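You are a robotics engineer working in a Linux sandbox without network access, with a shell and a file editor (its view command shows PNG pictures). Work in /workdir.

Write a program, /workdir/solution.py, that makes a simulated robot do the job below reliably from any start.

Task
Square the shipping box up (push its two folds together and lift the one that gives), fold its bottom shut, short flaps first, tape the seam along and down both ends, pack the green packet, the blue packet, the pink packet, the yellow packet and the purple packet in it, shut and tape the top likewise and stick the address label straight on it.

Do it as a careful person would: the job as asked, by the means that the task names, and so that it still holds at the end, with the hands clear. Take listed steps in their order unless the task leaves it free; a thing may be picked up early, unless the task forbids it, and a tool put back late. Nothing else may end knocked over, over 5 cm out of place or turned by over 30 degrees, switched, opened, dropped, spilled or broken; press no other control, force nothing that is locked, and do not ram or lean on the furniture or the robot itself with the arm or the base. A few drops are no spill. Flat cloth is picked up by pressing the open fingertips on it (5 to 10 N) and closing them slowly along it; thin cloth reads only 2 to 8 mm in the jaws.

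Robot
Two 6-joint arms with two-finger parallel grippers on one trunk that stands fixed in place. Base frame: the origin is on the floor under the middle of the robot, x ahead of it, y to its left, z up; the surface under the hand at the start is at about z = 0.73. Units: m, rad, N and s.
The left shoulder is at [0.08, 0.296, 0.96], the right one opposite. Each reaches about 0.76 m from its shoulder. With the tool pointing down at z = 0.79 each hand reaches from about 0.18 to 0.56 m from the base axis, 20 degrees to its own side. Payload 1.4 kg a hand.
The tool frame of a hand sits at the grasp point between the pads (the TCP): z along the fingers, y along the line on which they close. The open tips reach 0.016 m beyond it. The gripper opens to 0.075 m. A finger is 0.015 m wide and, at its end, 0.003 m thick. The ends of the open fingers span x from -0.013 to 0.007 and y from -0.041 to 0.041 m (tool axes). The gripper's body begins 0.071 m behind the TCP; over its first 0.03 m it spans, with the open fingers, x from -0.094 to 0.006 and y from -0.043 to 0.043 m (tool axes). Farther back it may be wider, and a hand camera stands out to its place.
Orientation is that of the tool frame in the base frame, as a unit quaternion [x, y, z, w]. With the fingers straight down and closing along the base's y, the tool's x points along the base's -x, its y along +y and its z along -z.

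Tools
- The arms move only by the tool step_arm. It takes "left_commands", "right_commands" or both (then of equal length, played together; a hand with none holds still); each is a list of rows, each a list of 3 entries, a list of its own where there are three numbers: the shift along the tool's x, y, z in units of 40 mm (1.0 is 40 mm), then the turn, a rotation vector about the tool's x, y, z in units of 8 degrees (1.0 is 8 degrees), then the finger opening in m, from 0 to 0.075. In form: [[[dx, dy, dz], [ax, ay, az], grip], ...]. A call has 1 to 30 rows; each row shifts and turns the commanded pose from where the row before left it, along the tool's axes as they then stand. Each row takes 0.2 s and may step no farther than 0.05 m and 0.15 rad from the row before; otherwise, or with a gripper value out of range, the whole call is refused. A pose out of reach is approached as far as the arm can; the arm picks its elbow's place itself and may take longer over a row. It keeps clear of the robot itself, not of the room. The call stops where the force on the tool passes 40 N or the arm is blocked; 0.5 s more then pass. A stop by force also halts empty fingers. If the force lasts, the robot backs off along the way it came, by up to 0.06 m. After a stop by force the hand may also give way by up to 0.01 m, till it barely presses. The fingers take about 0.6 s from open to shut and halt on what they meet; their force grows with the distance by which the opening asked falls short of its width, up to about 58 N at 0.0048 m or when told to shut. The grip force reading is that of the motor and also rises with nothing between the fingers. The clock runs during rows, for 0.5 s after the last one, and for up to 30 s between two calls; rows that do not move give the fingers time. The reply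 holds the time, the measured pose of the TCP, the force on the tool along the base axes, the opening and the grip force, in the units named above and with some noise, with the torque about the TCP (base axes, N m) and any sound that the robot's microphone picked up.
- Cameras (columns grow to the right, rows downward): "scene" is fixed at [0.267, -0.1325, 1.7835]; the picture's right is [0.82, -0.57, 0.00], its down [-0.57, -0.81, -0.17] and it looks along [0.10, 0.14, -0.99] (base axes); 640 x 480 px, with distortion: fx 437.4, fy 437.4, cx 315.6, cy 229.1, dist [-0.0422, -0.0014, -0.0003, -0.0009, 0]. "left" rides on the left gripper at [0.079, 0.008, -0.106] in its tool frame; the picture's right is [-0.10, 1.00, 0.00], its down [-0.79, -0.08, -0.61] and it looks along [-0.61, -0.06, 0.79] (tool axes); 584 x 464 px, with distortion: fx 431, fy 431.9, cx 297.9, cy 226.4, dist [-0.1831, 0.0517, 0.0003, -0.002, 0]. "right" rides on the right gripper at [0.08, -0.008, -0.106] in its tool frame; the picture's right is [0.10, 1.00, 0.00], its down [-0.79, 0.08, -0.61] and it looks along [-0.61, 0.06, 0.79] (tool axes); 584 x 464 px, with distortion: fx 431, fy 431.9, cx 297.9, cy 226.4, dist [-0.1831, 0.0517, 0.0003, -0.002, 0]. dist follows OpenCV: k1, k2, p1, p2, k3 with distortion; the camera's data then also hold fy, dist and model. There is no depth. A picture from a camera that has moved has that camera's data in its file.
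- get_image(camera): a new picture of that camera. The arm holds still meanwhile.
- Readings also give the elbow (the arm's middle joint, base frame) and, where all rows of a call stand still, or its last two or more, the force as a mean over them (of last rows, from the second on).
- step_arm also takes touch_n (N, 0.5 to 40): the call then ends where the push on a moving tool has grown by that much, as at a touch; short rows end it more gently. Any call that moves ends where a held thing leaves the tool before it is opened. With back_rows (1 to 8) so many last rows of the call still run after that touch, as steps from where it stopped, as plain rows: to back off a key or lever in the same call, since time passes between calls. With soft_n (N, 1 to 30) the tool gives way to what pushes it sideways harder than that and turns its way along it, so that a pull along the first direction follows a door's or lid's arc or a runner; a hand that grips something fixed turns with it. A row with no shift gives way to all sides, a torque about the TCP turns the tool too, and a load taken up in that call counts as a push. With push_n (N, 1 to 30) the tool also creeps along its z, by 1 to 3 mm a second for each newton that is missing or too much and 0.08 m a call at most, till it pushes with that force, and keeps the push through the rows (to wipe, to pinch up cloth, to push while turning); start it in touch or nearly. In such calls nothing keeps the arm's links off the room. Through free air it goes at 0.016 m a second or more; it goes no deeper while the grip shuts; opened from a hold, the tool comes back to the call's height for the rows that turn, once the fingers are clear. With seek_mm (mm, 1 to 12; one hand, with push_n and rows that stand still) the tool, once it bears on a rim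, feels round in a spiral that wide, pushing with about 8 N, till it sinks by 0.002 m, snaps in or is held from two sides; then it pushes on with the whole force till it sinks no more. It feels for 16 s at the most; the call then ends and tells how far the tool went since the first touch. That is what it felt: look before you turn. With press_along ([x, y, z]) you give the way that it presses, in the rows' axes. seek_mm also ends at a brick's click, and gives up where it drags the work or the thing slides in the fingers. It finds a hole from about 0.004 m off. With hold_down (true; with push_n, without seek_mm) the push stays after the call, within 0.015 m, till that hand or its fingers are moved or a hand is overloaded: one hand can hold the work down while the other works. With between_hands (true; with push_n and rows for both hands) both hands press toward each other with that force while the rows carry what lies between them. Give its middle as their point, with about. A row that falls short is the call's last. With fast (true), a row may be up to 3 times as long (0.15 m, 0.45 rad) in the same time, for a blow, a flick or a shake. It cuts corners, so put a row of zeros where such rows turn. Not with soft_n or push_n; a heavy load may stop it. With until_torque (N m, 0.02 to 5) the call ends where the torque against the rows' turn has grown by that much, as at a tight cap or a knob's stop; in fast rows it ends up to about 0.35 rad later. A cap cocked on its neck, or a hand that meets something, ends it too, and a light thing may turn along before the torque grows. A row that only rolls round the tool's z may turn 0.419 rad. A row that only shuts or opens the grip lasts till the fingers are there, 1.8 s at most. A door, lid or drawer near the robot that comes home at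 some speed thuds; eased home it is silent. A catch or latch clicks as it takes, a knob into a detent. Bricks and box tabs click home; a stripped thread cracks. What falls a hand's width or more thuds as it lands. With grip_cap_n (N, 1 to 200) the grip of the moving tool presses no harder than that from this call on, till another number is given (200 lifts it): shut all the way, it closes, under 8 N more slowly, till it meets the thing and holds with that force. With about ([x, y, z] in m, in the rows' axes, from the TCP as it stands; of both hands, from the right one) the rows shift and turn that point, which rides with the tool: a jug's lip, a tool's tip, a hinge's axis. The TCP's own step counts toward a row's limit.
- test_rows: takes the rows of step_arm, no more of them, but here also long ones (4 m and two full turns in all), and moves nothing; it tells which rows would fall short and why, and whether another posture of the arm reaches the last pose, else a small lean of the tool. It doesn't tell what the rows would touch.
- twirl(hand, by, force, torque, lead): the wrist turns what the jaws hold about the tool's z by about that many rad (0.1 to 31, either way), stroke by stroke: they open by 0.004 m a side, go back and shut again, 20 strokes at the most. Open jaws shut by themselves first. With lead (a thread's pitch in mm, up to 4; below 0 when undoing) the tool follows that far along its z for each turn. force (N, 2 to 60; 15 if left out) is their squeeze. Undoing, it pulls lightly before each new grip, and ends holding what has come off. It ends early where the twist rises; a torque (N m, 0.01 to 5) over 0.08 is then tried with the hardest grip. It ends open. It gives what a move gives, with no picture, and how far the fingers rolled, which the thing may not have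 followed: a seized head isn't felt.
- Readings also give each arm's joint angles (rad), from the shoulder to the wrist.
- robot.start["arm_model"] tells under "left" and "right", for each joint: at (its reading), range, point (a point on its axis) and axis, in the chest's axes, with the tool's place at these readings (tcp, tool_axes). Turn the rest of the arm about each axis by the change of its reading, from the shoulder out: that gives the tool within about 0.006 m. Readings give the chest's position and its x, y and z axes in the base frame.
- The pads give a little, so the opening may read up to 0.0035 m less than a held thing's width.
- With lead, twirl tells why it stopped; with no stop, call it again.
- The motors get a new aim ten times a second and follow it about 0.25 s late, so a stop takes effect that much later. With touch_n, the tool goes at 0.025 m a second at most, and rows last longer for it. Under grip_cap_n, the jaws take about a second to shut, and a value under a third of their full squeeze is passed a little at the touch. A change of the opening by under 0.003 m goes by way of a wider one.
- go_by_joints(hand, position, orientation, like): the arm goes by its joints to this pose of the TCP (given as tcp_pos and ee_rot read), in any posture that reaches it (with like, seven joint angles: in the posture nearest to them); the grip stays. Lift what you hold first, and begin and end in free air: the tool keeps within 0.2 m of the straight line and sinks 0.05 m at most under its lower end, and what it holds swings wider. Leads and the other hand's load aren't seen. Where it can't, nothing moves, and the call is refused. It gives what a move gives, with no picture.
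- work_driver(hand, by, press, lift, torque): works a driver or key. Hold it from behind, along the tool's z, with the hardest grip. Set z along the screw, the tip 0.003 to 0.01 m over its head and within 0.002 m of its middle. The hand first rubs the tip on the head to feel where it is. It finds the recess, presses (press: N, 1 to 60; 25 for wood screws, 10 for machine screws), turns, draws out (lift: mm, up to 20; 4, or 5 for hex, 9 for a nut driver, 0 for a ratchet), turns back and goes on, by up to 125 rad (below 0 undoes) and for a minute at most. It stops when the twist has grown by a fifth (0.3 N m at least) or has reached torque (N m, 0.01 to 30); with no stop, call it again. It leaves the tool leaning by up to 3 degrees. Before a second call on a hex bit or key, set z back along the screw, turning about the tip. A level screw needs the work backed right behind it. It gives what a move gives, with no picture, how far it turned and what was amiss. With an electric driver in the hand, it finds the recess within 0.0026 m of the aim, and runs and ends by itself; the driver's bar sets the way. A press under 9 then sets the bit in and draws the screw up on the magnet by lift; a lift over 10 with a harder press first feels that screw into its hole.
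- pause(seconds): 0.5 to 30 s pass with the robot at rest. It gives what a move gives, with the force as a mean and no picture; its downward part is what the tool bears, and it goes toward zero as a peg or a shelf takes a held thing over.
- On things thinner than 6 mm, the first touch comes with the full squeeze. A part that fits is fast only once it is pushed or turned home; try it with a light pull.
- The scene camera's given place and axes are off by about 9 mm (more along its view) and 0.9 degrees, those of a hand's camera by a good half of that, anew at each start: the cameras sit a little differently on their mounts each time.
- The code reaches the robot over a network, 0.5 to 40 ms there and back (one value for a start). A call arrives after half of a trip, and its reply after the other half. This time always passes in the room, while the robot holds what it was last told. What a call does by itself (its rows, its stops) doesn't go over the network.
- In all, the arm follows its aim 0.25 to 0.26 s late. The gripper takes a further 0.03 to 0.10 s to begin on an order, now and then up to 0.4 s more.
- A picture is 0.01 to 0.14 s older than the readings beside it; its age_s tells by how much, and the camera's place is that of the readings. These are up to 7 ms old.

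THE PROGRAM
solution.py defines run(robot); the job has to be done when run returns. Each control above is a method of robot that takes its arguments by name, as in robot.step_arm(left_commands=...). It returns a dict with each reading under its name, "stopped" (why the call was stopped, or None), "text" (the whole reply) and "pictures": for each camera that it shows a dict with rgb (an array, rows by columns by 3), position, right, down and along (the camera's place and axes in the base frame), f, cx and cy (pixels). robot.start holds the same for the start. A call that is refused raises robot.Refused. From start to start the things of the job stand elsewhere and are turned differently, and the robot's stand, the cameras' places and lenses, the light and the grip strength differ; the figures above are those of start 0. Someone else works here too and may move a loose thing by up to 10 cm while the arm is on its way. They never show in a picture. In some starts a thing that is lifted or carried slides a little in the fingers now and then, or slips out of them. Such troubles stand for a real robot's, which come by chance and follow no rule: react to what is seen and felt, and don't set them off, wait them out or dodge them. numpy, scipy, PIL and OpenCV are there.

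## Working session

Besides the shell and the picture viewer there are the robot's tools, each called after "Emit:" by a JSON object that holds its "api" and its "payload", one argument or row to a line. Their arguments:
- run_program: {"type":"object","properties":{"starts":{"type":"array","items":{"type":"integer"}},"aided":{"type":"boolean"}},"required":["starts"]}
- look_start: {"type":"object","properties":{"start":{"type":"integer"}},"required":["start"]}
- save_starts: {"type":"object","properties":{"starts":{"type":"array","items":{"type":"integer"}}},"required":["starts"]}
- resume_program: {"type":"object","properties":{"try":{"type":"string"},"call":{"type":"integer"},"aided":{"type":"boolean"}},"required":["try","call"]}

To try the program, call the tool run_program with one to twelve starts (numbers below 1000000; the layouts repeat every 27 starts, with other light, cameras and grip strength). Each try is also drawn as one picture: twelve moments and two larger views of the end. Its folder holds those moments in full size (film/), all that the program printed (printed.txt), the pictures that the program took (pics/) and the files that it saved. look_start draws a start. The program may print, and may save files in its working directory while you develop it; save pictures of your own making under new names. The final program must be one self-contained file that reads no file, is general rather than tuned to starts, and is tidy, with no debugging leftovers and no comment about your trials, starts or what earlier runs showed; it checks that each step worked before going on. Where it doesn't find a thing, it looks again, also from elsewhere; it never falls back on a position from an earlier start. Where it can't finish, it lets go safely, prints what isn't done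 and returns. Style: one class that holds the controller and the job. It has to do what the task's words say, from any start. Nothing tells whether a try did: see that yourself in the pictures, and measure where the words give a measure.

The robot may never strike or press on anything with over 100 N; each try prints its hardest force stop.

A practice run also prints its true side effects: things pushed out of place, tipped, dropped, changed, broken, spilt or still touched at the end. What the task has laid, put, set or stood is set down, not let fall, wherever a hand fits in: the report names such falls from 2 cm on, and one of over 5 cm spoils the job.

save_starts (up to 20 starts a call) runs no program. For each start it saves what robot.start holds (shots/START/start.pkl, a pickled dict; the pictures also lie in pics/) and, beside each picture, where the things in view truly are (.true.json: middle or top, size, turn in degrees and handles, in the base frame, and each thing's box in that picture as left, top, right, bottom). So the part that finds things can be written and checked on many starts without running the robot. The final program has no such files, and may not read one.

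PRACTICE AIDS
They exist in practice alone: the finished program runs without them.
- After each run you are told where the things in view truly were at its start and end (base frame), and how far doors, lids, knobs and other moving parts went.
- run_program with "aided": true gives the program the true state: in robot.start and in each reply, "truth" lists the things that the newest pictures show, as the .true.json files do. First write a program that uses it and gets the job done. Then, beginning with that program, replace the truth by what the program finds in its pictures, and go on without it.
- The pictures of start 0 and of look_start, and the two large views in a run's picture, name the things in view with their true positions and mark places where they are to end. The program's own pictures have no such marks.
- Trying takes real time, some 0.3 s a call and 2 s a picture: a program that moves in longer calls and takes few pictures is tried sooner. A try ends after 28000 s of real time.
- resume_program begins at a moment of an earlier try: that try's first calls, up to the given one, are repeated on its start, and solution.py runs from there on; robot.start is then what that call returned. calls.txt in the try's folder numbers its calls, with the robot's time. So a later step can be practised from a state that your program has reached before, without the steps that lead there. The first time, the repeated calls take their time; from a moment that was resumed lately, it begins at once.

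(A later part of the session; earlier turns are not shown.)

```bash
cd /workdir && wc -l src/* && cat src/00_head* src/20_move*
```

```text
   191 src/00_head.py
   116 src/10_arm.py
   150 src/20_move.py
   235 src/25_room.py
   192 src/30_calib.py
   144 src/35_see.py
    61 src/40_box.py
   159 src/42_find.py
   126 src/45_square.py
   136 src/50_turn.py
   115 src/55_flaps.py
   144 src/60_gun.py
   147 src/65_tape.py
   202 src/70_pack.py
    83 src/75_label.py
    61 src/80_job.py
  2262 total
"""Square up, tape, pack, close and label a shipping box with two soft six-joint arms."""
from collections import namedtuple
from contextlib import contextmanager, suppress
from functools import lru_cache, partial

import cv2
import numpy as np
from scipy.spatial.distance import cdist
from scipy.spatial.transform import Rotation

HANDS = ("left", "right")
SIDE = {"left": 1.0, "right": -1.0}
OTHER = {"left": "right", "right": "left"}
JOINTS = [0, 1, 3, 4, 5, 6]
X, Y, Z = np.eye(3)
CORNERS = np.array([(u, v, w) for u in (-1, 1) for v in (-1, 1) for w in (-1, 1)], float)
OPEN = 0.075
TABLE = 0.73
ARM_ROOT, SHOULDER = np.array([0.06, 0.3, 0.0]), 0.02  # the left arm's upright axis from the chest; the shoulder from it
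LINKS = np.array([[0.0, 0.0, 0.264], [-0.06, 0.0, 0.245], [0.0, 0.0, 0.074]])  # of an arm that points straight up
WRIST_TO_TCP = np.array([0.044, 0.0, 0.1662])
FINGER = np.array([(0.012, -0.0045, 0.02), (0.012, 0.0105, 0.02), (-0.02, -0.0045, 0.02), (0.012, 0.0245, -0.06),
                   (-0.07, -0.0045, -0.07), (0.012, -0.0045, -0.07), (-0.07, 0.0525, -0.07)])  # a hull round a shut finger
STIFFNESS = np.array([80.0, 80.0, 80.0, 10.0, 10.0, 10.0])  # N m per rad
MOST_STRAIN = 0.465  # rad by which the aim may be turned beyond the hand
MOST_LAG = (0.032, 0.0044)  # how far the aim may stay beyond the hand before the arm counts as blocked, and how much more per N
FRICTION = np.array([0.005, 0.012, 0.0125, 0.009, 0.008, 0.007])  # rad by which a joint trails its aim

# Postures (joint readings, the same for both arms): out of the way, and a tour that shows every joint's offset.
PARK = np.array([-0.45, -0.5, 1.9, 1.1, 1.57, 0.0])
TOUR = np.array([[0.0, -0.5, 1.9, 1.2, 1.5, -1.7], [0.7, -0.1, 2.4, 0.1, 2.2, -1.7], [0.9, 0.7, 1.2, 1.1, 2.3, -1.8],
                 [0.7, 0.7, 1.1, 0.9, 1.4, -1.3], [-0.1, 0.7, 1.4, 1.2, 0.8, -0.1], [0.4, 0.0, 2.3, 0.0, 0.8, 1.8],
                 [-0.1, 0.5, 1.4, 1.4, 0.8, 1.8], [0.9, 0.5, 1.1, 1.3, 1.8, 1.6], [0.3, 0.0, 1.7, 1.3, 1.5, 0.3]])

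# A waypoint: the TCP, the tool's axes, the opening (None keeps it) and the force (and torque) to push with.
Way = namedtuple("Way", "place rot opening push", defaults=(None, (0.0, 0.0, 0.0)))

# The outcome of a search: how roomy the best route is, the route, its joint readings and its parameters.
Choice = namedtuple("Choice", "score route path values")

# The outcome of a look: whether the thing was recognised, how well, what share of it is in sight, and its pose.
Sighting = namedtuple("Sighting", "sure merit seen pose")

# The box. Its axes run along the seam, from the front wall to the back wall, and from the bottom to the top.
# Walls are in the order left, right, front, back; flaps[0] are the bottom's angles (0 open, 90 shut), flaps[1] the top's.
Box = namedtuple("Box", "centre rot skew flaps")
LENGTH, WIDTH, CARD, FLAP = 0.24, 0.17, 0.0035, 0.086
END = LENGTH / 2 + CARD
SHORT, LONG = (0, 1), (2, 3)
HALF_HEIGHT = np.array([0.047, 0.047, 0.0505, 0.0505])
REACH = (0.066, 0.066, 0.071, 0.071)  # how far from its crease a flap is pushed
SPRUNG = 50  # the angle to which long flaps spring back
OVERFOLD = 144  # the angle at which the short flaps are held, so that they spring back to shut
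SPREAD = 0.055  # the opening with which one hand holds both long flaps
CREASE = ([0, 16, 60, 100, 150], [0, 1.9, 2.1, 1.7, 1.1])  # a flap's angle, and its moment in N m per m of crease
SQUEEZE = 7.0  # with which both hands hold the box to roll it
ROLLING, LIFTS = np.r_[0, 0, np.linspace(0, 1, 7), 1, 1], np.r_[0, 0, [0.03] * 7, 0, 0]  # the stages of a roll
FLOOR = TABLE + 2 * CARD

PACKETS = {"green": (0.08, 0.05, 0.032), "blue": (0.082, 0.052, 0.03), "pink": (0.068, 0.044, 0.024),
           "yellow": (0.075, 0.046, 0.028), "purple": (0.074, 0.05, 0.024)}
# The short flaps stay shut only if they are bent far down inside, so the packets lie in two layers across the box's middle.
# A slot is a place along the seam, across it and above the floor, and a turn from the seam.
SLOTS = {"green": (0.0, 0.008, 0.0, 0), "blue": (0.0, -0.055, 0.0, 0), "pink": (0.0, 0.002, 0.0, 0),
         "yellow": (0.0, 0.041, 0.032, 90), "purple": (0.0, -0.041, 0.03, 90)}
# The hand can't set packets down at the long walls, so it pushes them there by opening its fingers beside them.
# The fingertips' steps are given as a place across the seam, a height and an opening.
SHOVES = {"green": ((-0.03, 0.05, 0.0), (-0.03, 0.017, 0.0), (-0.015, 0.017, 0.03), (-0.008, 0.017, OPEN), (-0.008, 0.05, 0.06)),
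          "blue": ((0.004, 0.05, 0.0), (0.004, 0.017, 0.0), (0.002, 0.017, 0.03), (0.0, 0.017, 0.06), (0.0, 0.05, 0.05))}
NAMES = {name: name + " packet" for name in PACKETS} | {"box": "box", "gun": "tape gun", "label": "label"}
BITE = 0.014  # how far below a packet's top the fingertips go

LABEL = np.array([0.114, 0.076])
PINCH = 0.015  # how much of the label's end the fingers take

# The tape gun lying on its side: x to its nose, z up, from the middle of its outline.
ROLLER, ROLLER_RADIUS = np.array([0.139, -0.051, 0.0]), 0.012
ROLL, ROLL_RADIUS = np.array([0.035, 0.008, 0.0]), 0.054
HANDLE = np.array([-0.055, -0.0175, -0.019])  # where the fingertips go
RIM, RIM_RADIUS = np.array([0.0345, 0.01, 0.024]), 0.056  # the upper edge of the roll
FOOT = np.linspace([-0.0265, -0.027, -0.024], [-0.0265, -0.019, -0.024], 5)  # the front edge of the handle's foot
LEANS = {False: (15, 45), True: (-15, 30)}  # with which the hand clears the roll, in a forward grasp and a backward one
BACKWARD_LEAN = 8.0
TAILS = (0.055, 0.047)  # how far the bottom's tape and the top's go down the end walls
WALL_PRESS, TOP_PRESS = 4.7, 6.0  # enough to stick the tape, too little to twist the gun in the jaws
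HOLD_PRESS = 13.5  # with which the right hand holds the box meanwhile
LAST_TILT, CUT_TILT = -52.0, -28.0  # on the far wall the blade stands clear at the first and bites at the second
GUN_MASS, GUN_BALANCE, GUN_HEIGHT = 0.47, np.array([-0.01, -0.005, 0.0]), 0.029

# The palest colours that count fully, as the logarithms of red and of blue over green, against the table's grey.
HUES = {"green": (-0.24, -0.19), "blue": (-0.15, 0.13), "pink": (0.16, 0.057), "yellow": (0.05, -0.36), "purple": (0.06, 0.11),
        "box": (0.11, -0.19), "gun": (0.5, -0.075)}
CELL = 0.003  # of a plan: a picture as it falls on a level plane, rows along x and columns along y
PLAN_X, PLAN_Y = np.arange(0.05, 0.95, CELL), np.arange(-0.45, 0.85, CELL)

# Solid things are blocks: a centre, axes and half sizes. A loose thing has them in its own frame, whose origin
# is so high, and is known by the outline of its coloured parts.
UPRIGHT = np.eye(3)
FIXED = [(np.array([0.5, 0.0, TABLE - 0.5]), UPRIGHT, np.array([2.0, 2.0, 0.5])),
         (np.array([0.055, 0.0, 0.85]), UPRIGHT, np.array([0.115, 0.41, 0.04])),
         (np.array([-0.02, 0.0, 1.3]), UPRIGHT, np.array([0.04, 0.04, 0.45])),
         *((ARM_ROOT * [1, side, 1] + Z * 0.94, UPRIGHT, np.array([0.042, 0.042, 0.06])) for side in (1, -1))]
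HEIGHTS = {name: TABLE + size[2] / 2 for name, size in PACKETS.items()} | {"gun": TABLE + GUN_HEIGHT, "label": TABLE + 0.075}
SOLIDS = {name: [(np.zeros(3), UPRIGHT, np.array(size) / 2)] for name, size in PACKETS.items()} | {
    "label": [((0.026, 0.0, -0.0375), UPRIGHT, (0.059, 0.06, 0.0375)), ((-0.028, 0.0, -0.013), UPRIGHT, (0.029, 0.038, 0.015))],
    "gun": [((-0.093, -0.017, 0.0), UPRIGHT, (0.062, 0.012, 0.016)), (ROLL, UPRIGHT, (ROLL_RADIUS, ROLL_RADIUS, GUN_HEIGHT)),
            ((0.115, -0.03, 0.0), UPRIGHT, (0.038, 0.033, GUN_HEIGHT))]}
OUTLINES = SOLIDS | {
    "label": [(np.zeros(3), UPRIGHT, (*LABEL / 2, 0.0003))],
    "gun": [((-0.09, -0.0175, 0.0), UPRIGHT, (0.063, 0.009, 0.015))] + [
        (ROLL + Z * (GUN_HEIGHT - 0.002), Rotation.from_euler("z", yaw, degrees=True).as_matrix(), (0.0365, 0.0065, 0.001))
        for yaw in range(0, 180, 20)]}
BERTH = 0.016  # the room that moving parts want around them
TRIES = 7  # of each step of the job


class Setback(Exception):
    """A step can't be done as things stand."""


class Halted(Setback):
    """The robot has ended a move early without touching anything."""


def unit(v):
    v = np.asarray(v, float)
    return v / np.sqrt(v @ v)


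def turn(vector):
    """Rotation matrix of a rotation vector."""
    return cv2.Rodrigues(np.asarray(vector, float))[0]


def spun(axis, angles):
    """Rotation matrices about the x, y or z axis (0, 1, 2)."""
    out, i, k = np.zeros(np.shape(angles) + (3, 3)), (axis + 1) % 3, (axis + 2) % 3
    cos, sin = np.cos(angles), np.sin(angles)
    out[..., axis, axis], out[..., i, i], out[..., k, k], out[..., k, i], out[..., i, k] = 1, cos, cos, sin, -sin
    return out


def about(axis, degrees):
    return turn(unit(axis) * np.radians(degrees))


def turn_of(matrix):
    """Rotation vector of a rotation matrix."""
    return Rotation.from_matrix(matrix).as_rotvec()


def axes(z, y):
    """Tool axes with the fingers along z, closing as nearly as possible along y."""
    z = unit(z)
    y = unit(y - z * np.dot(y, z))
    return np.array([cross(y, z), y, z]).T


def leaning(forward, leftward, spin=0.0):
    """Tool axes with the fingers down, leaning toward +x and +y and spun about the vertical by so many degrees."""
    return axes([np.tan(np.radians(forward)), np.tan(np.radians(leftward)), -1], about(Z, spin) @ Y)


def heading(v):
    return np.degrees(np.arctan2(v[1], v[0]))


def touch(point, rot, opening=None, push=(0.0, 0.0, 0.0)):
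    """The waypoint that brings the fingertips to a point."""
    return Way(point - rot[:, 2] * 0.015, rot, opening, np.array(push, float))


def skew(v):
    out = np.zeros(v.shape[:-1] + (3, 3))
    out[..., 2, 1], out[..., 0, 2], out[..., 1, 0] = v[..., 0], v[..., 1], v[..., 2]
    return out - np.swapaxes(out, -1, -2)


def cross(a, b):
    return a[..., [1, 2, 0]] * b[..., [2, 0, 1]] - a[..., [2, 0, 1]] * b[..., [1, 2, 0]]


def stack(blocks):
    return tuple(np.array(part) for part in zip(*blocks))


def placed(blocks, centre, rot):
    """Blocks that are given in a thing's own frame, in the base frame."""
    return [(centre + rot @ middle, rot @ own, np.array(half)) for middle, own, half in blocks]


    # ---------------------------------------------------------------- motion

    def wrench_map(self, hand, q):
        """Joint torques per force and torque at the TCP, and the wrench that bears the hand's load."""
        tcp, rot, points, spins = self.forward(hand, q + self.offset[hand])
        mass, centre = self.load[hand] or (0.0, np.zeros(3))
        weight = 9.81 * mass * Z
        return np.hstack([cross(spins, tcp - points), spins]), np.r_[weight, cross(rot @ centre, weight)]

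    def effort(self, hand, arm=np.zeros(3)):
        """The force with which the hand pushes, so far from the TCP, from how far its joints trail their aim."""
        q = self.joints(hand)
        jac, load = self.wrench_map(hand, q)
        torque = STIFFNESS * (self.aim[hand] - q - 0.7 * self.lead[hand]) - jac @ load
        trust = 1 / (STIFFNESS * FRICTION)
        return np.linalg.lstsq((jac[:, :3] + jac[:, 3:] @ skew(arm)) * trust[:, None], torque * trust, rcond=None)[0]

    def bear_down(self, hand, way, force):
        """The waypoint with the fingertips pressing down with a force, or with as much of it as the arm can keep up."""
        jac = self.wrench_map(hand, self.inverse(hand, *way[:2]))[0][:, :3]
        push = -Z * min(force, 0.08 / np.linalg.norm(jac.T @ (jac[:, 2] / STIFFNESS)))
        return way._replace(push=np.r_[push, cross(way.rot[:, 2] * 0.015, push)])

    def send(self, tracks, **options):
        """Play tracks (hand -> a row each of joints, opening and push)."""
        count = max(len(track) for track in tracks.values())
        for first in range(0, count, 30):
            commands = {}
            for hand, track in tracks.items():
                place, rot = self.forward(hand, self.aim[hand])[:2]
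                rows = []
                for i in range(first, min(count, first + 30)):
                    q, self.grip[hand], self.push[hand] = track[min(i, len(track) - 1)]
                    self.lead[hand] = np.clip(self.lead[hand] + 4 * (q - self.goal[hand]), -FRICTION, FRICTION)
                    jac, load = self.wrench_map(hand, q)
                    strain = self.lead[hand] + jac @ (self.push[hand] + load) / STIFFNESS
                    strain *= min(1.0, MOST_STRAIN / (np.linalg.norm(jac[:, 3:].T @ strain) + 1e-9))
                    if i == min(count, first + 30) - 1:
                        most = MOST_LAG[0] + MOST_LAG[1] * np.linalg.norm(self.push[hand][:3])
                        strain *= min(1.0, most / (np.linalg.norm(jac[:, :3].T @ strain) + 1e-9))
                    aim = np.clip(q + strain, self.low + 0.02, self.high - 0.02)
                    while True:
                        new_place, new_rot = self.forward(hand, aim)[:2]
                        shift, twist = rot.T @ (new_place - place), turn_of(rot.T @ new_rot)
                        if np.linalg.norm(shift) < 0.049 and np.linalg.norm(twist) < 0.148:
                            break
                        aim = aim + 0.15 * (self.aim[hand] - aim)
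                    self.goal[hand], self.aim[hand] = q, aim
                    rows.append([(shift / 0.04).tolist(), (np.degrees(twist) / 8).tolist(), float(self.grip[hand])])
                    place, rot = new_place, new_rot
                commands[hand + "_commands"] = rows
            self.state = self.robot.step_arm(**commands, **options)
            self.sounds += (self.state.get("heard") or "").replace(",", " ").split()
            self.heed_stop(tracks)

    def heed_stop(self, moved):
        """A stop takes the strain off both arms. An arm that only sags under its load may be taken for blocked."""
        stop = self.state["stopped"]
        if not stop and "out of reach" not in self.state["text"]:
            return
        near = all(np.linalg.norm(self.pose(hand)[0] - self.target(hand)[0]) < 0.04 for hand in moved)
        for hand in HANDS if stop else moved:
            jac, load = self.wrench_map(hand, self.joints(hand))
            self.goal[hand], self.aim[hand] = self.joints(hand), self.joints(hand) + jac @ load / STIFFNESS
            self.lead[hand], self.push[hand] = np.zeros(6), np.zeros(6)
            self.adrift.add(hand)
        raise Setback(stop) if stop and not ("blocked" in stop and near) else Halted(stop or "a pose is out of reach")

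    def resync(self):
        """After a stop the robot's aim is known only roughly. Set it anew, and take up the hold on the flaps again."""
        for hand in sorted(self.adrift):
            place, rot = self.forward(hand, self.aim[hand])[:2]
            back = np.array(self.state["chest axes"]).T @ self.base[0].T
            place = self.state["chest position"] + back @ (place - self.base[1])
            with suppress(self.robot.Refused):
                self.state = self.robot.go_by_joints(hand=hand, position=place.tolist(),
                                                     orientation=Rotation.from_matrix(back @ rot).as_quat().tolist(),
                                                     like=self.state[hand + "_joint angles"])
                if not self.state["stopped"]:
                    self.adrift.discard(hand)
        if self.hold_down and not self.push["right"].any():
            self.move(0.06, right=self.hold_down)

    @staticmethod
    def rows_between(a, b, speed):
        """How many rows it takes from one pose to another."""
        return max(np.linalg.norm(b[0] - a[0]) / min(0.042, speed * 0.2),
                   np.linalg.norm(turn_of(a[1].T @ b[1])) / min(0.13, speed * 0.8 + 0.03))

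    def swing(self, speed=0.2, **paths):
        """Go through joint readings, or lists of them, on straight lines in joint space."""
        self.resync()
        tracks = {}
        for hand, path in paths.items():
            here, rows = self.goal[hand], []
            for there in np.reshape(path, (-1, 6)):
                shares = np.linspace(0, 1, 13)
                poses = [self.forward(hand, here + (there - here) * share) for share in shares]
                clock = np.cumsum([0] + [self.rows_between(a, b, speed) + 1e-6 for a, b in zip(poses, poses[1:])])
                rows += [here + (there - here) * np.interp(t, clock, shares) for t in np.linspace(0, clock[-1], int(clock[-1]) + 2)[1:]]
                rows.append(there)
                here = there
            tracks[hand] = [(q, self.grip[hand], np.zeros(6)) for q in rows[:-1]]
        self.send(tracks)

    def move(self, speed=0.1, wait=0, options=None, **routes):
        """Move one hand or both on straight lines through a waypoint or a list of them."""
        routes = {hand: route if isinstance(route, list) else [route] for hand, route in routes.items()}
        here = {hand: Way(*self.target(hand), self.grip[hand], self.push[hand]) for hand in routes}
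        tracks = {hand: [] for hand in routes}
        for k in range(max(len(route) for route in routes.values())):
            there, count = {}, 1
            for hand, route in routes.items():
                way = Way(*route[min(k, len(route) - 1)])
                there[hand] = way._replace(opening=here[hand].opening if way.opening is None else way.opening,
                                           push=np.r_[way.push, np.zeros(3)][:6])
                count = max(count, self.rows_between(here[hand], way, speed),
                            np.linalg.norm((there[hand].push - here[hand].push)[:3]) / (1 + 10 * speed))
            for hand in routes:
                a, b = here[hand], there[hand]
                twist = turn_of(a.rot.T @ b.rot)
                tracks[hand] += [(self.posture(hand, a.place + (b.place - a.place) * share, a.rot @ turn(twist * share)),
                                  b.opening, a.push + (b.push - a.push) * share)
                                 for share in np.linspace(0, 1, int(np.ceil(count)) + 1)[1:]]
            here = there
        self.send({hand: track + track[-1:] * wait for hand, track in tracks.items()}, **(options or {}))

    def fingers(self, wait=3, options=None, **openings):
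        self.send({hand: [(self.goal[hand], opening, self.push[hand])] * wait for hand, opening in openings.items()},
                  **(options or {}))

    def move_both(self, speed, steps):
        self.move(speed, **{hand: [step[hand] for step in steps] for hand in HANDS})

    def back_off(self, hand):
        """Let a hand stop pushing and draw back a little: along its fingers, if it can, and upward."""
        place, rot = self.target(hand)
        shifts = [shift for shift in (Z * 0.015 - rot[:, 2] * 0.022, Z * 0.02) if self.slack(self.inverse(hand, place + shift, rot)) > 0.03]
        self.move(0.07, **{hand: [Way(place + shift, rot) for shift in [0 * Z] + shifts[:1]]})

    def free_hands(self):
        return HANDS[:1] if self.hold_down else HANDS

    def tips(self, hand):
        place, rot = self.pose(hand)
        return place + rot[:, 2] * 0.015

    def let_go(self, hand):
        """Note that a hand carries nothing any more."""
        self.holding[hand], self.load[hand], self.cargo[hand] = None, None, np.zeros((0, 5))
```

```bash
cd /workdir && cat src/10_arm* src/25_room*
```

```text
class BoxPacker:
    """Controller and job. Poses are true poses in a frame level with the table; joints are as the motors read them."""

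    def __init__(self, robot):
        self.robot = robot
        self.state = robot.start
        self.base = (np.array(self.state["chest axes"]).T, np.array(self.state["chest position"]))
        self.low, self.high = np.array(self.state["arm_model"]["left"]["range"])[JOINTS].T
        self.low[2] = 0.46  # short of the straight elbow
        self.offset = {hand: np.zeros(6) for hand in HANDS}
        self.aim = {hand: self.joints(hand) for hand in HANDS}
        self.goal = dict(self.aim)
        self.lead = {hand: np.zeros(6) for hand in HANDS}
        self.push = {hand: np.zeros(6) for hand in HANDS}
        self.grip = dict.fromkeys(HANDS, OPEN)
        self.adrift = set()  # arms whose aim is known only roughly
        self.sounds = []
        self.holding = dict.fromkeys(HANDS)  # the name of what a hand carries, its mass and centre, and balls on it
        self.load = dict.fromkeys(HANDS)
        self.cargo = {hand: np.zeros((0, 5)) for hand in HANDS}
        self.way_back = self.gun_hold = self.gun_home = None
        self.hold_down = None  # the waypoint at which the right hand keeps the long flaps shut
        self.veer = 0.0  # by how much the gun turns from the seam toward its far end, to stay in reach
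        self.fixed = list(FIXED)
        self.edge = self.rim = None  # how near to the robot and how far to its right the table is known to go
        self.box, self.maybe = None, []  # the state in which the box is expected, and others in which it may be
        self.springy = False  # whether only a hand keeps the long flaps shut
        self.things, self.packed, self.lost = {}, {}, set()  # poses on the table and in the box, and names without one
        self.alarms = 0  # how many times in a row things have seemed to be moved
        self.random = np.random.default_rng(0)
        self.roominess = np.zeros(20)  # at the waypoints of the routes last rated; the tightest is looked at first
        self.mount, self.lens, self.grey = {}, {}, {}
        for name, picture in self.state["pictures"].items():
            place = np.array(picture["position"])
            rot = Rotation.from_matrix(np.column_stack([picture[k] for k in ("right", "down", "along")])).as_matrix()
            if name in HANDS:
                tcp, tool = self.forward(name, self.joints(name))[:2]
                place, rot = tool.T @ (place - tcp), tool.T @ rot
            self.mount[name] = (place, rot)
            self.lens[name] = (np.array([[picture["f"], 0, picture["cx"]], [0, picture["fy"], picture["cy"]], [0, 0, 1]]),
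                               np.array(picture["dist"], float))

    # ---------------------------------------------------------------- kinematics (for one posture or a stack)

    def forward(self, hand, q):
        """TCP, tool axes, and a point and the direction of each joint's axis."""
        side, (chest, origin) = SIDE[hand], self.base
        plane = chest @ spun(2, -side * q[..., 0])
        links = plane[..., None, :, :] @ spun(1, np.cumsum(q[..., 1:4], -1))
        tool = links[..., 2, :, :] @ spun(0, side * (np.pi / 2 - q[..., 4])) @ spun(2, -side * q[..., 5])
        points, spins = np.zeros(q.shape + (3,)), np.empty(q.shape + (3,))
        points[..., 0, :] = origin + chest @ (ARM_ROOT * [1, side, 1])
        points[..., 1, :] = plane[..., 0] * SHOULDER
        points[..., 2:5, :] = (links @ LINKS[:, :, None])[..., 0]
        points = np.cumsum(points, -2)
        spins[..., 0, :], spins[..., 1:4, :] = -side * chest[:, 2], plane[..., None, :, 1]
        spins[..., 4, :], spins[..., 5, :] = -side * links[..., 2, :, 0], -side * tool[..., 2]
        return points[..., 5, :] + tool @ WRIST_TO_TCP, tool, points, spins

    def sag(self, hand, q):
        """How far the links lie from the motors' readings under their own weight and the load."""
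        tcp, rot, points, spins = self.forward(hand, q)
        mass, centre = self.load[hand] or (0.0, np.zeros(3))
        masses = np.array([0.0, 1.3, 0.9, 0.45, 0.35, 0.75 + mass])
        last = tcp + rot @ (0.75 * np.array([-0.035, 0, -0.095]) + mass * centre) / masses[5]
        centres = np.concatenate([(points[..., :5, :] + points[..., 1:, :]) / 2, last[..., None, :]], -2)
        beyond = np.triu(np.ones((6, 6))) * masses
        lever = beyond @ centres - beyond.sum(1)[:, None] * points
        torque = 9.81 * (spins[..., 1] * lever[..., 0] - spins[..., 0] * lever[..., 1]) * [0, 1, 1, 1, 1, 1]
        return np.radians(torque * [0, 0.04, 0.04, 0.25, 0.25, 0.25] + 0.15 * np.tanh(torque / 0.05))

    def true_joints(self, hand, q):
        return q + self.offset[hand] + self.sag(hand, q)

    def pose_at(self, hand, q):
        return self.forward(hand, self.true_joints(hand, q))[:2]

    def joints(self, hand):
        return np.array(self.state[hand + "_joint angles"])[JOINTS]

    def pose(self, hand):
        """Where the hand truly is."""
        return self.pose_at(hand, self.joints(hand))

    def target(self, hand):
        """Where the hand was last sent."""
        return self.pose_at(hand, self.goal[hand])

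    def inverse(self, hand, place, rot, least_bend=-np.inf):
        """Elbow-up joint readings for a pose; they leave their range the more, the farther it is out of reach."""
        side, (chest, origin) = SIDE[hand], self.base
        wrist = (place - rot @ WRIST_TO_TCP - origin) @ chest - ARM_ROOT * [1, side, 1]
        yaw = np.arctan2(wrist[..., 1], wrist[..., 0])
        tool = spun(2, -yaw) @ chest.T @ rot
        pitch = np.arctan2(-tool[..., 2, 2], tool[..., 0, 2]) + np.pi / 2
        out = np.hypot(wrist[..., 0], wrist[..., 1]) - SHOULDER - LINKS[2, 2] * np.sin(pitch)
        up = wrist[..., 2] - LINKS[2, 2] * np.cos(pitch)
        upper, fore = np.linalg.norm(LINKS[:2], axis=1)
        stretch = (out ** 2 + up ** 2 - upper ** 2 - fore ** 2) / (2 * upper * fore)
        bend = np.maximum(np.arccos(np.clip(stretch, -1, 1)) - np.maximum(stretch - 1, 0), least_bend)
        shoulder = np.arctan2(out, up) - np.arctan2(fore * np.sin(bend), upper + fore * np.cos(bend))
        elbow = bend - np.arctan2(LINKS[1, 0], LINKS[1, 2])
        q = np.stack([-side * yaw, shoulder, elbow, pitch - shoulder - elbow, np.arccos(np.clip(-side * tool[..., 1, 2], -1, 1)),
                      -side * np.arctan2(tool[..., 1, 0], tool[..., 1, 1])], -1)
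        return q - self.offset[hand] - self.sag(hand, q)

    def slack(self, q):
        """How far the joints are from the nearest end of their range."""
        return np.minimum(q - self.low, self.high - q).min()

    def posture(self, hand, place, rot):
        """Joint readings for a pose, or for one close to it if it is just out of reach."""
        q = np.clip(self.inverse(hand, place, rot, 0.26 + self.offset[hand][2]), self.low + 0.03, self.high - 0.03)
        self.check(self.rows_between(self.pose_at(hand, q), (place, rot), 0.06) < 1, "a pose is out of the %s arm's reach" % hand)
        return q


    # ---------------------------------------------------------------- clearance

    @staticmethod
    @lru_cache(maxsize=None)
    def hand_shape(opening):
        """Balls on a gripper and its camera, in the tool frame: x, y, z, radius and the room that each wants at work."""
        points = []
        for z in (0.015, 0.005, -0.005, -0.02, -0.04, -0.055):
            back = np.interp(-z, [-0.015, 0, 0.02, 0.04, 0.055], [0.006, 0.019, 0.038, 0.06, 0.092])
            thick = np.interp(-z, [-0.015, 0, 0.02, 0.04, 0.055], [0.002, 0.005, 0.012, 0.022, 0.028])
            points += [(x, s * (opening / 2 + y), z) for x in np.linspace(0.005, -back, 2 + int(back / 0.025))
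                       for s in (1, -1) for y in (0, thick)]
        wide = max(0.047, opening / 2 + 0.028)
        points += [(x, y, z) for x in np.linspace(0.006, -0.094, 5) for y in np.linspace(-wide, wide, 5) for z in (-0.064, -0.09)]
        points += [(x, y, z) for x in (0.06, 0.08, 0.1) for y in (-0.025, 0, 0.025) for z in (-0.1, -0.122, -0.145)]
        balls = [(*point, 0.0) for point in points] + [(x, 0, -0.125, 0.01) for x in (0.0, 0.02, 0.04)]
        balls = np.array(balls + [(-0.045, 0, z, 0.032) for z in (-0.11, -0.13, -0.15, -0.17, -0.2)])
        return np.c_[balls, np.minimum(BERTH, 0.17 * (0.008 - balls[:, 2]))]

    def body(self, hand, q, opening=None, laden=True):
        """The balls of an arm, its gripper and its cargo in the base frame."""
        tcp, rot, points, spins = self.forward(hand, q + self.offset[hand])
        balls = np.vstack([self.hand_shape(round(self.grip[hand] if opening is None else opening, 3))] + [self.cargo[hand]] * laden)
        balls[:, :3] = tcp + balls[:, :3] @ rot.T
        shares, fore = np.linspace(0, 1, 7)[:, None], points[3] - points[2]
        knee = points[2] + 0.057 * fore - 0.231 * cross(spins[2], fore)
        links = np.vstack([points[1] + (points[2] - points[1]) * shares[3:], knee + (points[3] - knee) * shares, points[4],
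                           (3 * points[2] - knee) / 2, (points[2] + knee) / 2 + spins[2] * [[0.025], [-0.025]],
                           (points[2] + 2 * knee + points[3]) / 4 + spins[2] * [[0.028], [-0.028]]])
        motor = points[[4, 4, 3]] + SIDE[hand] * spins[4] * [[0.035], [0.07], [0.045]]
        return np.vstack([balls, np.c_[links, np.full((len(links), 2), [0.04, BERTH])], np.c_[motor, np.full((3, 2), [0.033, BERTH])]])

    def as_aimed(self, hand, way, opening):
        """The balls of an arm at a waypoint as the robot reckons them: by the aims of its motors."""
        q = self.inverse(hand, *way[:2])
        jac, load = self.wrench_map(hand, q)
        return self.body(hand, q + jac @ (way.push + load) / STIFFNESS - self.offset[hand], opening, False)

    def solids(self, box=None, but=()):
        """Everything solid; the box may be given in another state."""
        box, but = box or self.box, [*but, *self.holding.values()]
        found = self.fixed + [block for name, pose in self.things.items() if name not in but for block in placed(SOLIDS[name], *pose)]
        if "box" not in but and box:
            found += self.panels(box) + [block for name, (centre, rot) in self.packed.items() if name not in but
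                                         for block in placed(SOLIDS[name], box.centre + box.rot @ centre, box.rot @ rot)]
        return found

    def blocks(self, box=None, but=()):
        return stack(self.solids(box, but))

    @staticmethod
    def gaps(points, blocks):
        """Signed distance of each point from the nearest block."""
        centres, rots, halves = blocks
        normals = rots.transpose(2, 0, 1)
        beyond = np.abs(normals @ points.T - (normals * centres).sum(2, keepdims=True)) - halves.T[..., None]
        return (np.sqrt((np.maximum(beyond, 0) ** 2).sum(0)) + np.minimum(beyond.max(0), 0)).min(0)

    def room(self, balls, blocks, other=None, at_work=True):
        """The least share of its wanted room that any ball has from blocks, and from the other arm's balls."""
        want = balls[:, 4] if at_work else np.full(len(balls), BERTH)
        share = ((self.gaps(balls[:, :3], blocks) - balls[:, 3])[want > 0] / want[want > 0]).min()
        apart = np.inf if other is None else ((cdist(balls[:, :3], other[:, :3]) - other[:, 3]).min(1) - balls[:, 3]).min()
        return np.array([share, apart / (2 * BERTH)])

    def rate(self, hand, route, scenes, others=None, floor=-np.inf):
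        """How much room a route leaves, to things and to the joints' ends; the route and its joint readings."""
        path = self.inverse(hand, np.array([way.place for way in route]), np.array([way.rot for way in route]))
        score = min(1.5, self.slack(path) / 0.12)
        for k in np.argsort(self.roominess[:len(route)]):
            if score <= floor:
                break
            self.roominess[k] = self.room(self.body(hand, path[k], route[k].opening), scenes[k], others and others[k]).min()
            score = min(score, self.roominess[k])
        return score, route, path

    def clearance(self, blocks, but):
        """The share of their wanted room that blocks on the table have from the things around them."""
        return self.gaps(self.edge_points(blocks, 0.025)[0], stack(self.solids(but=but)[1:])).min() / BERTH

    def box_room(self, states, but=()):
        """The share of its wanted room that the box has in the last of some states; on the way it may keep the room it has."""
        shares = [min(self.clearance(self.panels(box), ["box", *but]), (box.centre[0] - self.edge - 0.05) / BERTH) for box in states]
        return min(shares[-1], min(shares) + max(0.5, 1.1 - shares[0]))

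    def best_of(self, judge, low, high, first=None, tries=300, enough=1.0, cost=0.0):
        """Search between low and high for the values that a judge rates highest. It may give up on values below a floor.

        Each value may have a cost per unit by which it differs from the first guess.
        """
        low, high = np.array(low, float), np.array(high, float)
        first = (low + high) / 2 if first is None else np.clip(first, low, high)
        best = []
        for i in range(tries):
            if i == 0:
                guess = first
            elif i < tries / 4:
                guess = self.random.uniform(low, high)
            else:
                parent = best[self.random.integers(len(best) if i < 0.75 * tries else 1)].values
                guess = np.clip(parent + (high - low) * self.random.normal(0, 0.15 - 0.13 * i / tries, len(low)), low, high)
            price = np.sum(cost * np.abs(guess - first))
            floor = best[4].score + price if i > 4 else -np.inf
            if floor < enough:
                score, route, path = judge(floor, *guess)
                best = sorted(best + [Choice(min(score, enough) - price, route, path, guess)], key=lambda choice: -choice.score)[:5]
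            if best[0].score >= enough:
                break
        return best[0]

    def choose(self, hand, make, low, high, scenes=None, others=None, **search):
        """The roomiest route that make() builds from values between low and high."""
        scenes = scenes or [self.blocks()] * 20
        return self.best_of(lambda floor, *values: self.rate(hand, make(*values), scenes, others, floor), low, high, **search)

    def find_spot(self, room, plan, low, high, first):
        """Values for a place of the box that has room and suits the arms: the score, the values and the routes that plan() finds."""
        best, cost = (-np.inf, None, None), 0.5 / np.subtract(high, low)
        for count in range(10):
            wish = first + (self.random.uniform(low, high) - first) * min(1.0, count / 4)
            values = self.best_of(lambda floor, *values: (room(*values), None, None), low, high, wish, 80, cost=cost).values
            if room(*values) > best[0]:
                choices = plan(*values)
                score = min(room(*values), *(choice.score for choice in choices.values()))
                best = max(best, (score, values, choices), key=lambda found: found[0])
            if best[0] > 0.85 - 0.03 * count:
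                break
        return best

    @contextmanager
    def supposing(self, box, with_gun=False):
        """For planning: take the box to be in some state, and the gun to be in the left hand."""
        kept = self.box, self.gun_hold, dict(self.holding), dict(self.load), dict(self.cargo)
        self.box = box
        if with_gun and not self.holding["left"]:
            self.hold_gun(*self.gun_grasp(BACKWARD_LEAN, True))
        try:
            yield
        finally:
            self.box, self.gun_hold, self.holding, self.load, self.cargo = kept

    def find_way(self, hand, goal, openings, apart):
        """Joint readings that lead to a goal round whatever is in the way, keeping so much room from the other arm."""
        scene, other = self.blocks(), self.body(OTHER[hand], self.goal[OTHER[hand]])
        reach = np.array([1.0, 1.0, 0.9, 0.6, 0.5, 0.3])

        def room(q):
            return np.min([self.room(self.body(hand, q, gap), scene, other, False) for gap in openings], 0) / [2.0, apart]

        def nearby(q, spread):
            return np.clip(q + self.random.normal(0, spread, 6) / reach, self.low + 0.1, self.high - 0.1)

        def back_out(q):
            branch = [q]
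            while room(branch[-1]).min() < 1 and len(branch) < 12:
                branch.append(max([branch[-1]] + [nearby(branch[-1], 0.012) for _ in range(25)], key=lambda q: np.minimum(room(q), 1.1).sum()))
            return branch

        trees = [[back_out(q)] for q in (self.goal[hand], goal)]
        marks = np.array(trees[0][0] + trees[1][0])
        tight, wanted = np.array([room(q) for q in marks]) - 0.1, 1.0

        def free(a, b):
            count = int(np.linalg.norm((b - a) * reach) / 0.03) + 1
            for share in self.random.permutation(count) + 1:
                q = a + (b - a) * share / count
                if (room(q) < np.minimum(wanted, (tight + 3.3 * np.linalg.norm((marks - q) * reach, axis=1)[:, None]).min(0))).any():
                    return False
            return True

        def length(path):
            return np.linalg.norm(np.diff(path, axis=0) * reach, axis=1).sum()

        path = trees[0][0] + trees[1][0][::-1] if free(trees[0][0][-1], trees[1][0][-1]) else None
        for i in range(3000):
            if path:
                break
            grown, far, wanted = trees[i % 2], trees[1 - i % 2], np.interp(i, [200, 2400], [1.0, 0.5])
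            centre = grown[self.random.integers(len(grown))][-1] if i % 3 else (grown[0][-1] + far[0][-1]) / 2
            q = nearby(centre, self.random.uniform(0.03, 0.4))
            branch = min(grown, key=lambda branch: length([branch[-1], q]))
            if free(branch[-1], q):
                grown.append(branch + [q])
                meet = min(far, key=lambda branch: length([branch[-1], q]))
                if free(q, meet[-1]):
                    path = (grown[-1] + meet[::-1])[::1 if i % 2 == 0 else -1]
        if not path:
            raise Setback("no free way for the %s arm" % hand)
        for i in range(30 + 5 * len(path)):
            if len(path) == 2:
                break
            k = self.random.integers(1, len(path) - 1)
            between = path[k - 1] + (path[k + 1] - path[k - 1]) * self.random.uniform()
            moved = path[k] + (between - path[k]) * self.random.uniform(0.1, 0.7) * (self.random.uniform(size=6) < 0.6)
            if free(path[k - 1], path[k + 1]):
                del path[k]
            elif length([path[k - 1], moved, path[k + 1]]) < length(path[k - 1:k + 2]) and free(path[k - 1], moved) \
                    and free(moved, path[k + 1]):
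                path[k] = moved
        return path[1:]

    def travel(self, hand, goal, opening=None, speed=0.2):
        """Go to joint readings through free air. If the robot finds the way too near its other arm, take a wider one."""
        opening = self.grip[hand] if opening is None else opening
        if np.abs(goal - self.goal[hand]).max() < 1e-3 and opening == self.grip[hand]:
            return
        for apart in (1.8, 2.2, 2.8, 3.4):
            self.resync()
            path = self.find_way(hand, goal, {self.grip[hand], opening}, apart)
            self.grip[hand] = opening
            with suppress(Halted):
                return self.swing(speed, **{hand: path})
        raise Setback("the %s arm can't get there" % hand)

    def approach(self, name, **choices):
        """Bring one hand or both to the starts of their routes, see that the thing they go for is still there, and aim anew."""
        self.check(min(choice.score for choice in choices.values()) > 0, "there is no room to get at the " + NAMES[name])
        hand, choice = next(iter(choices.items()))
        other, path = self.body(OTHER[hand], self.goal[OTHER[hand]]), choice.path[:1 if len(choices) > 1 else None]
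        if min(self.room(self.body(hand, q), stack(FIXED), other)[1] for q in path) < 2.5:
            self.park(OTHER[hand])
        for hand, choice in choices.items():
            self.travel(hand, choice.path[0], choice.route[0].opening)
        before = self.pose_of(name)
        self.confirm(name, hand)
        centre, change = self.pose_of(name)[0], self.pose_of(name)[1] @ before[1].T
        for choice in choices.values():
            choice.route[:] = [way._replace(place=centre + change @ (way.place - before[0]), rot=change @ way.rot) for way in choice.route]

    @staticmethod
    def check(condition, trouble):
        if not condition:
            raise Setback(trouble)
```

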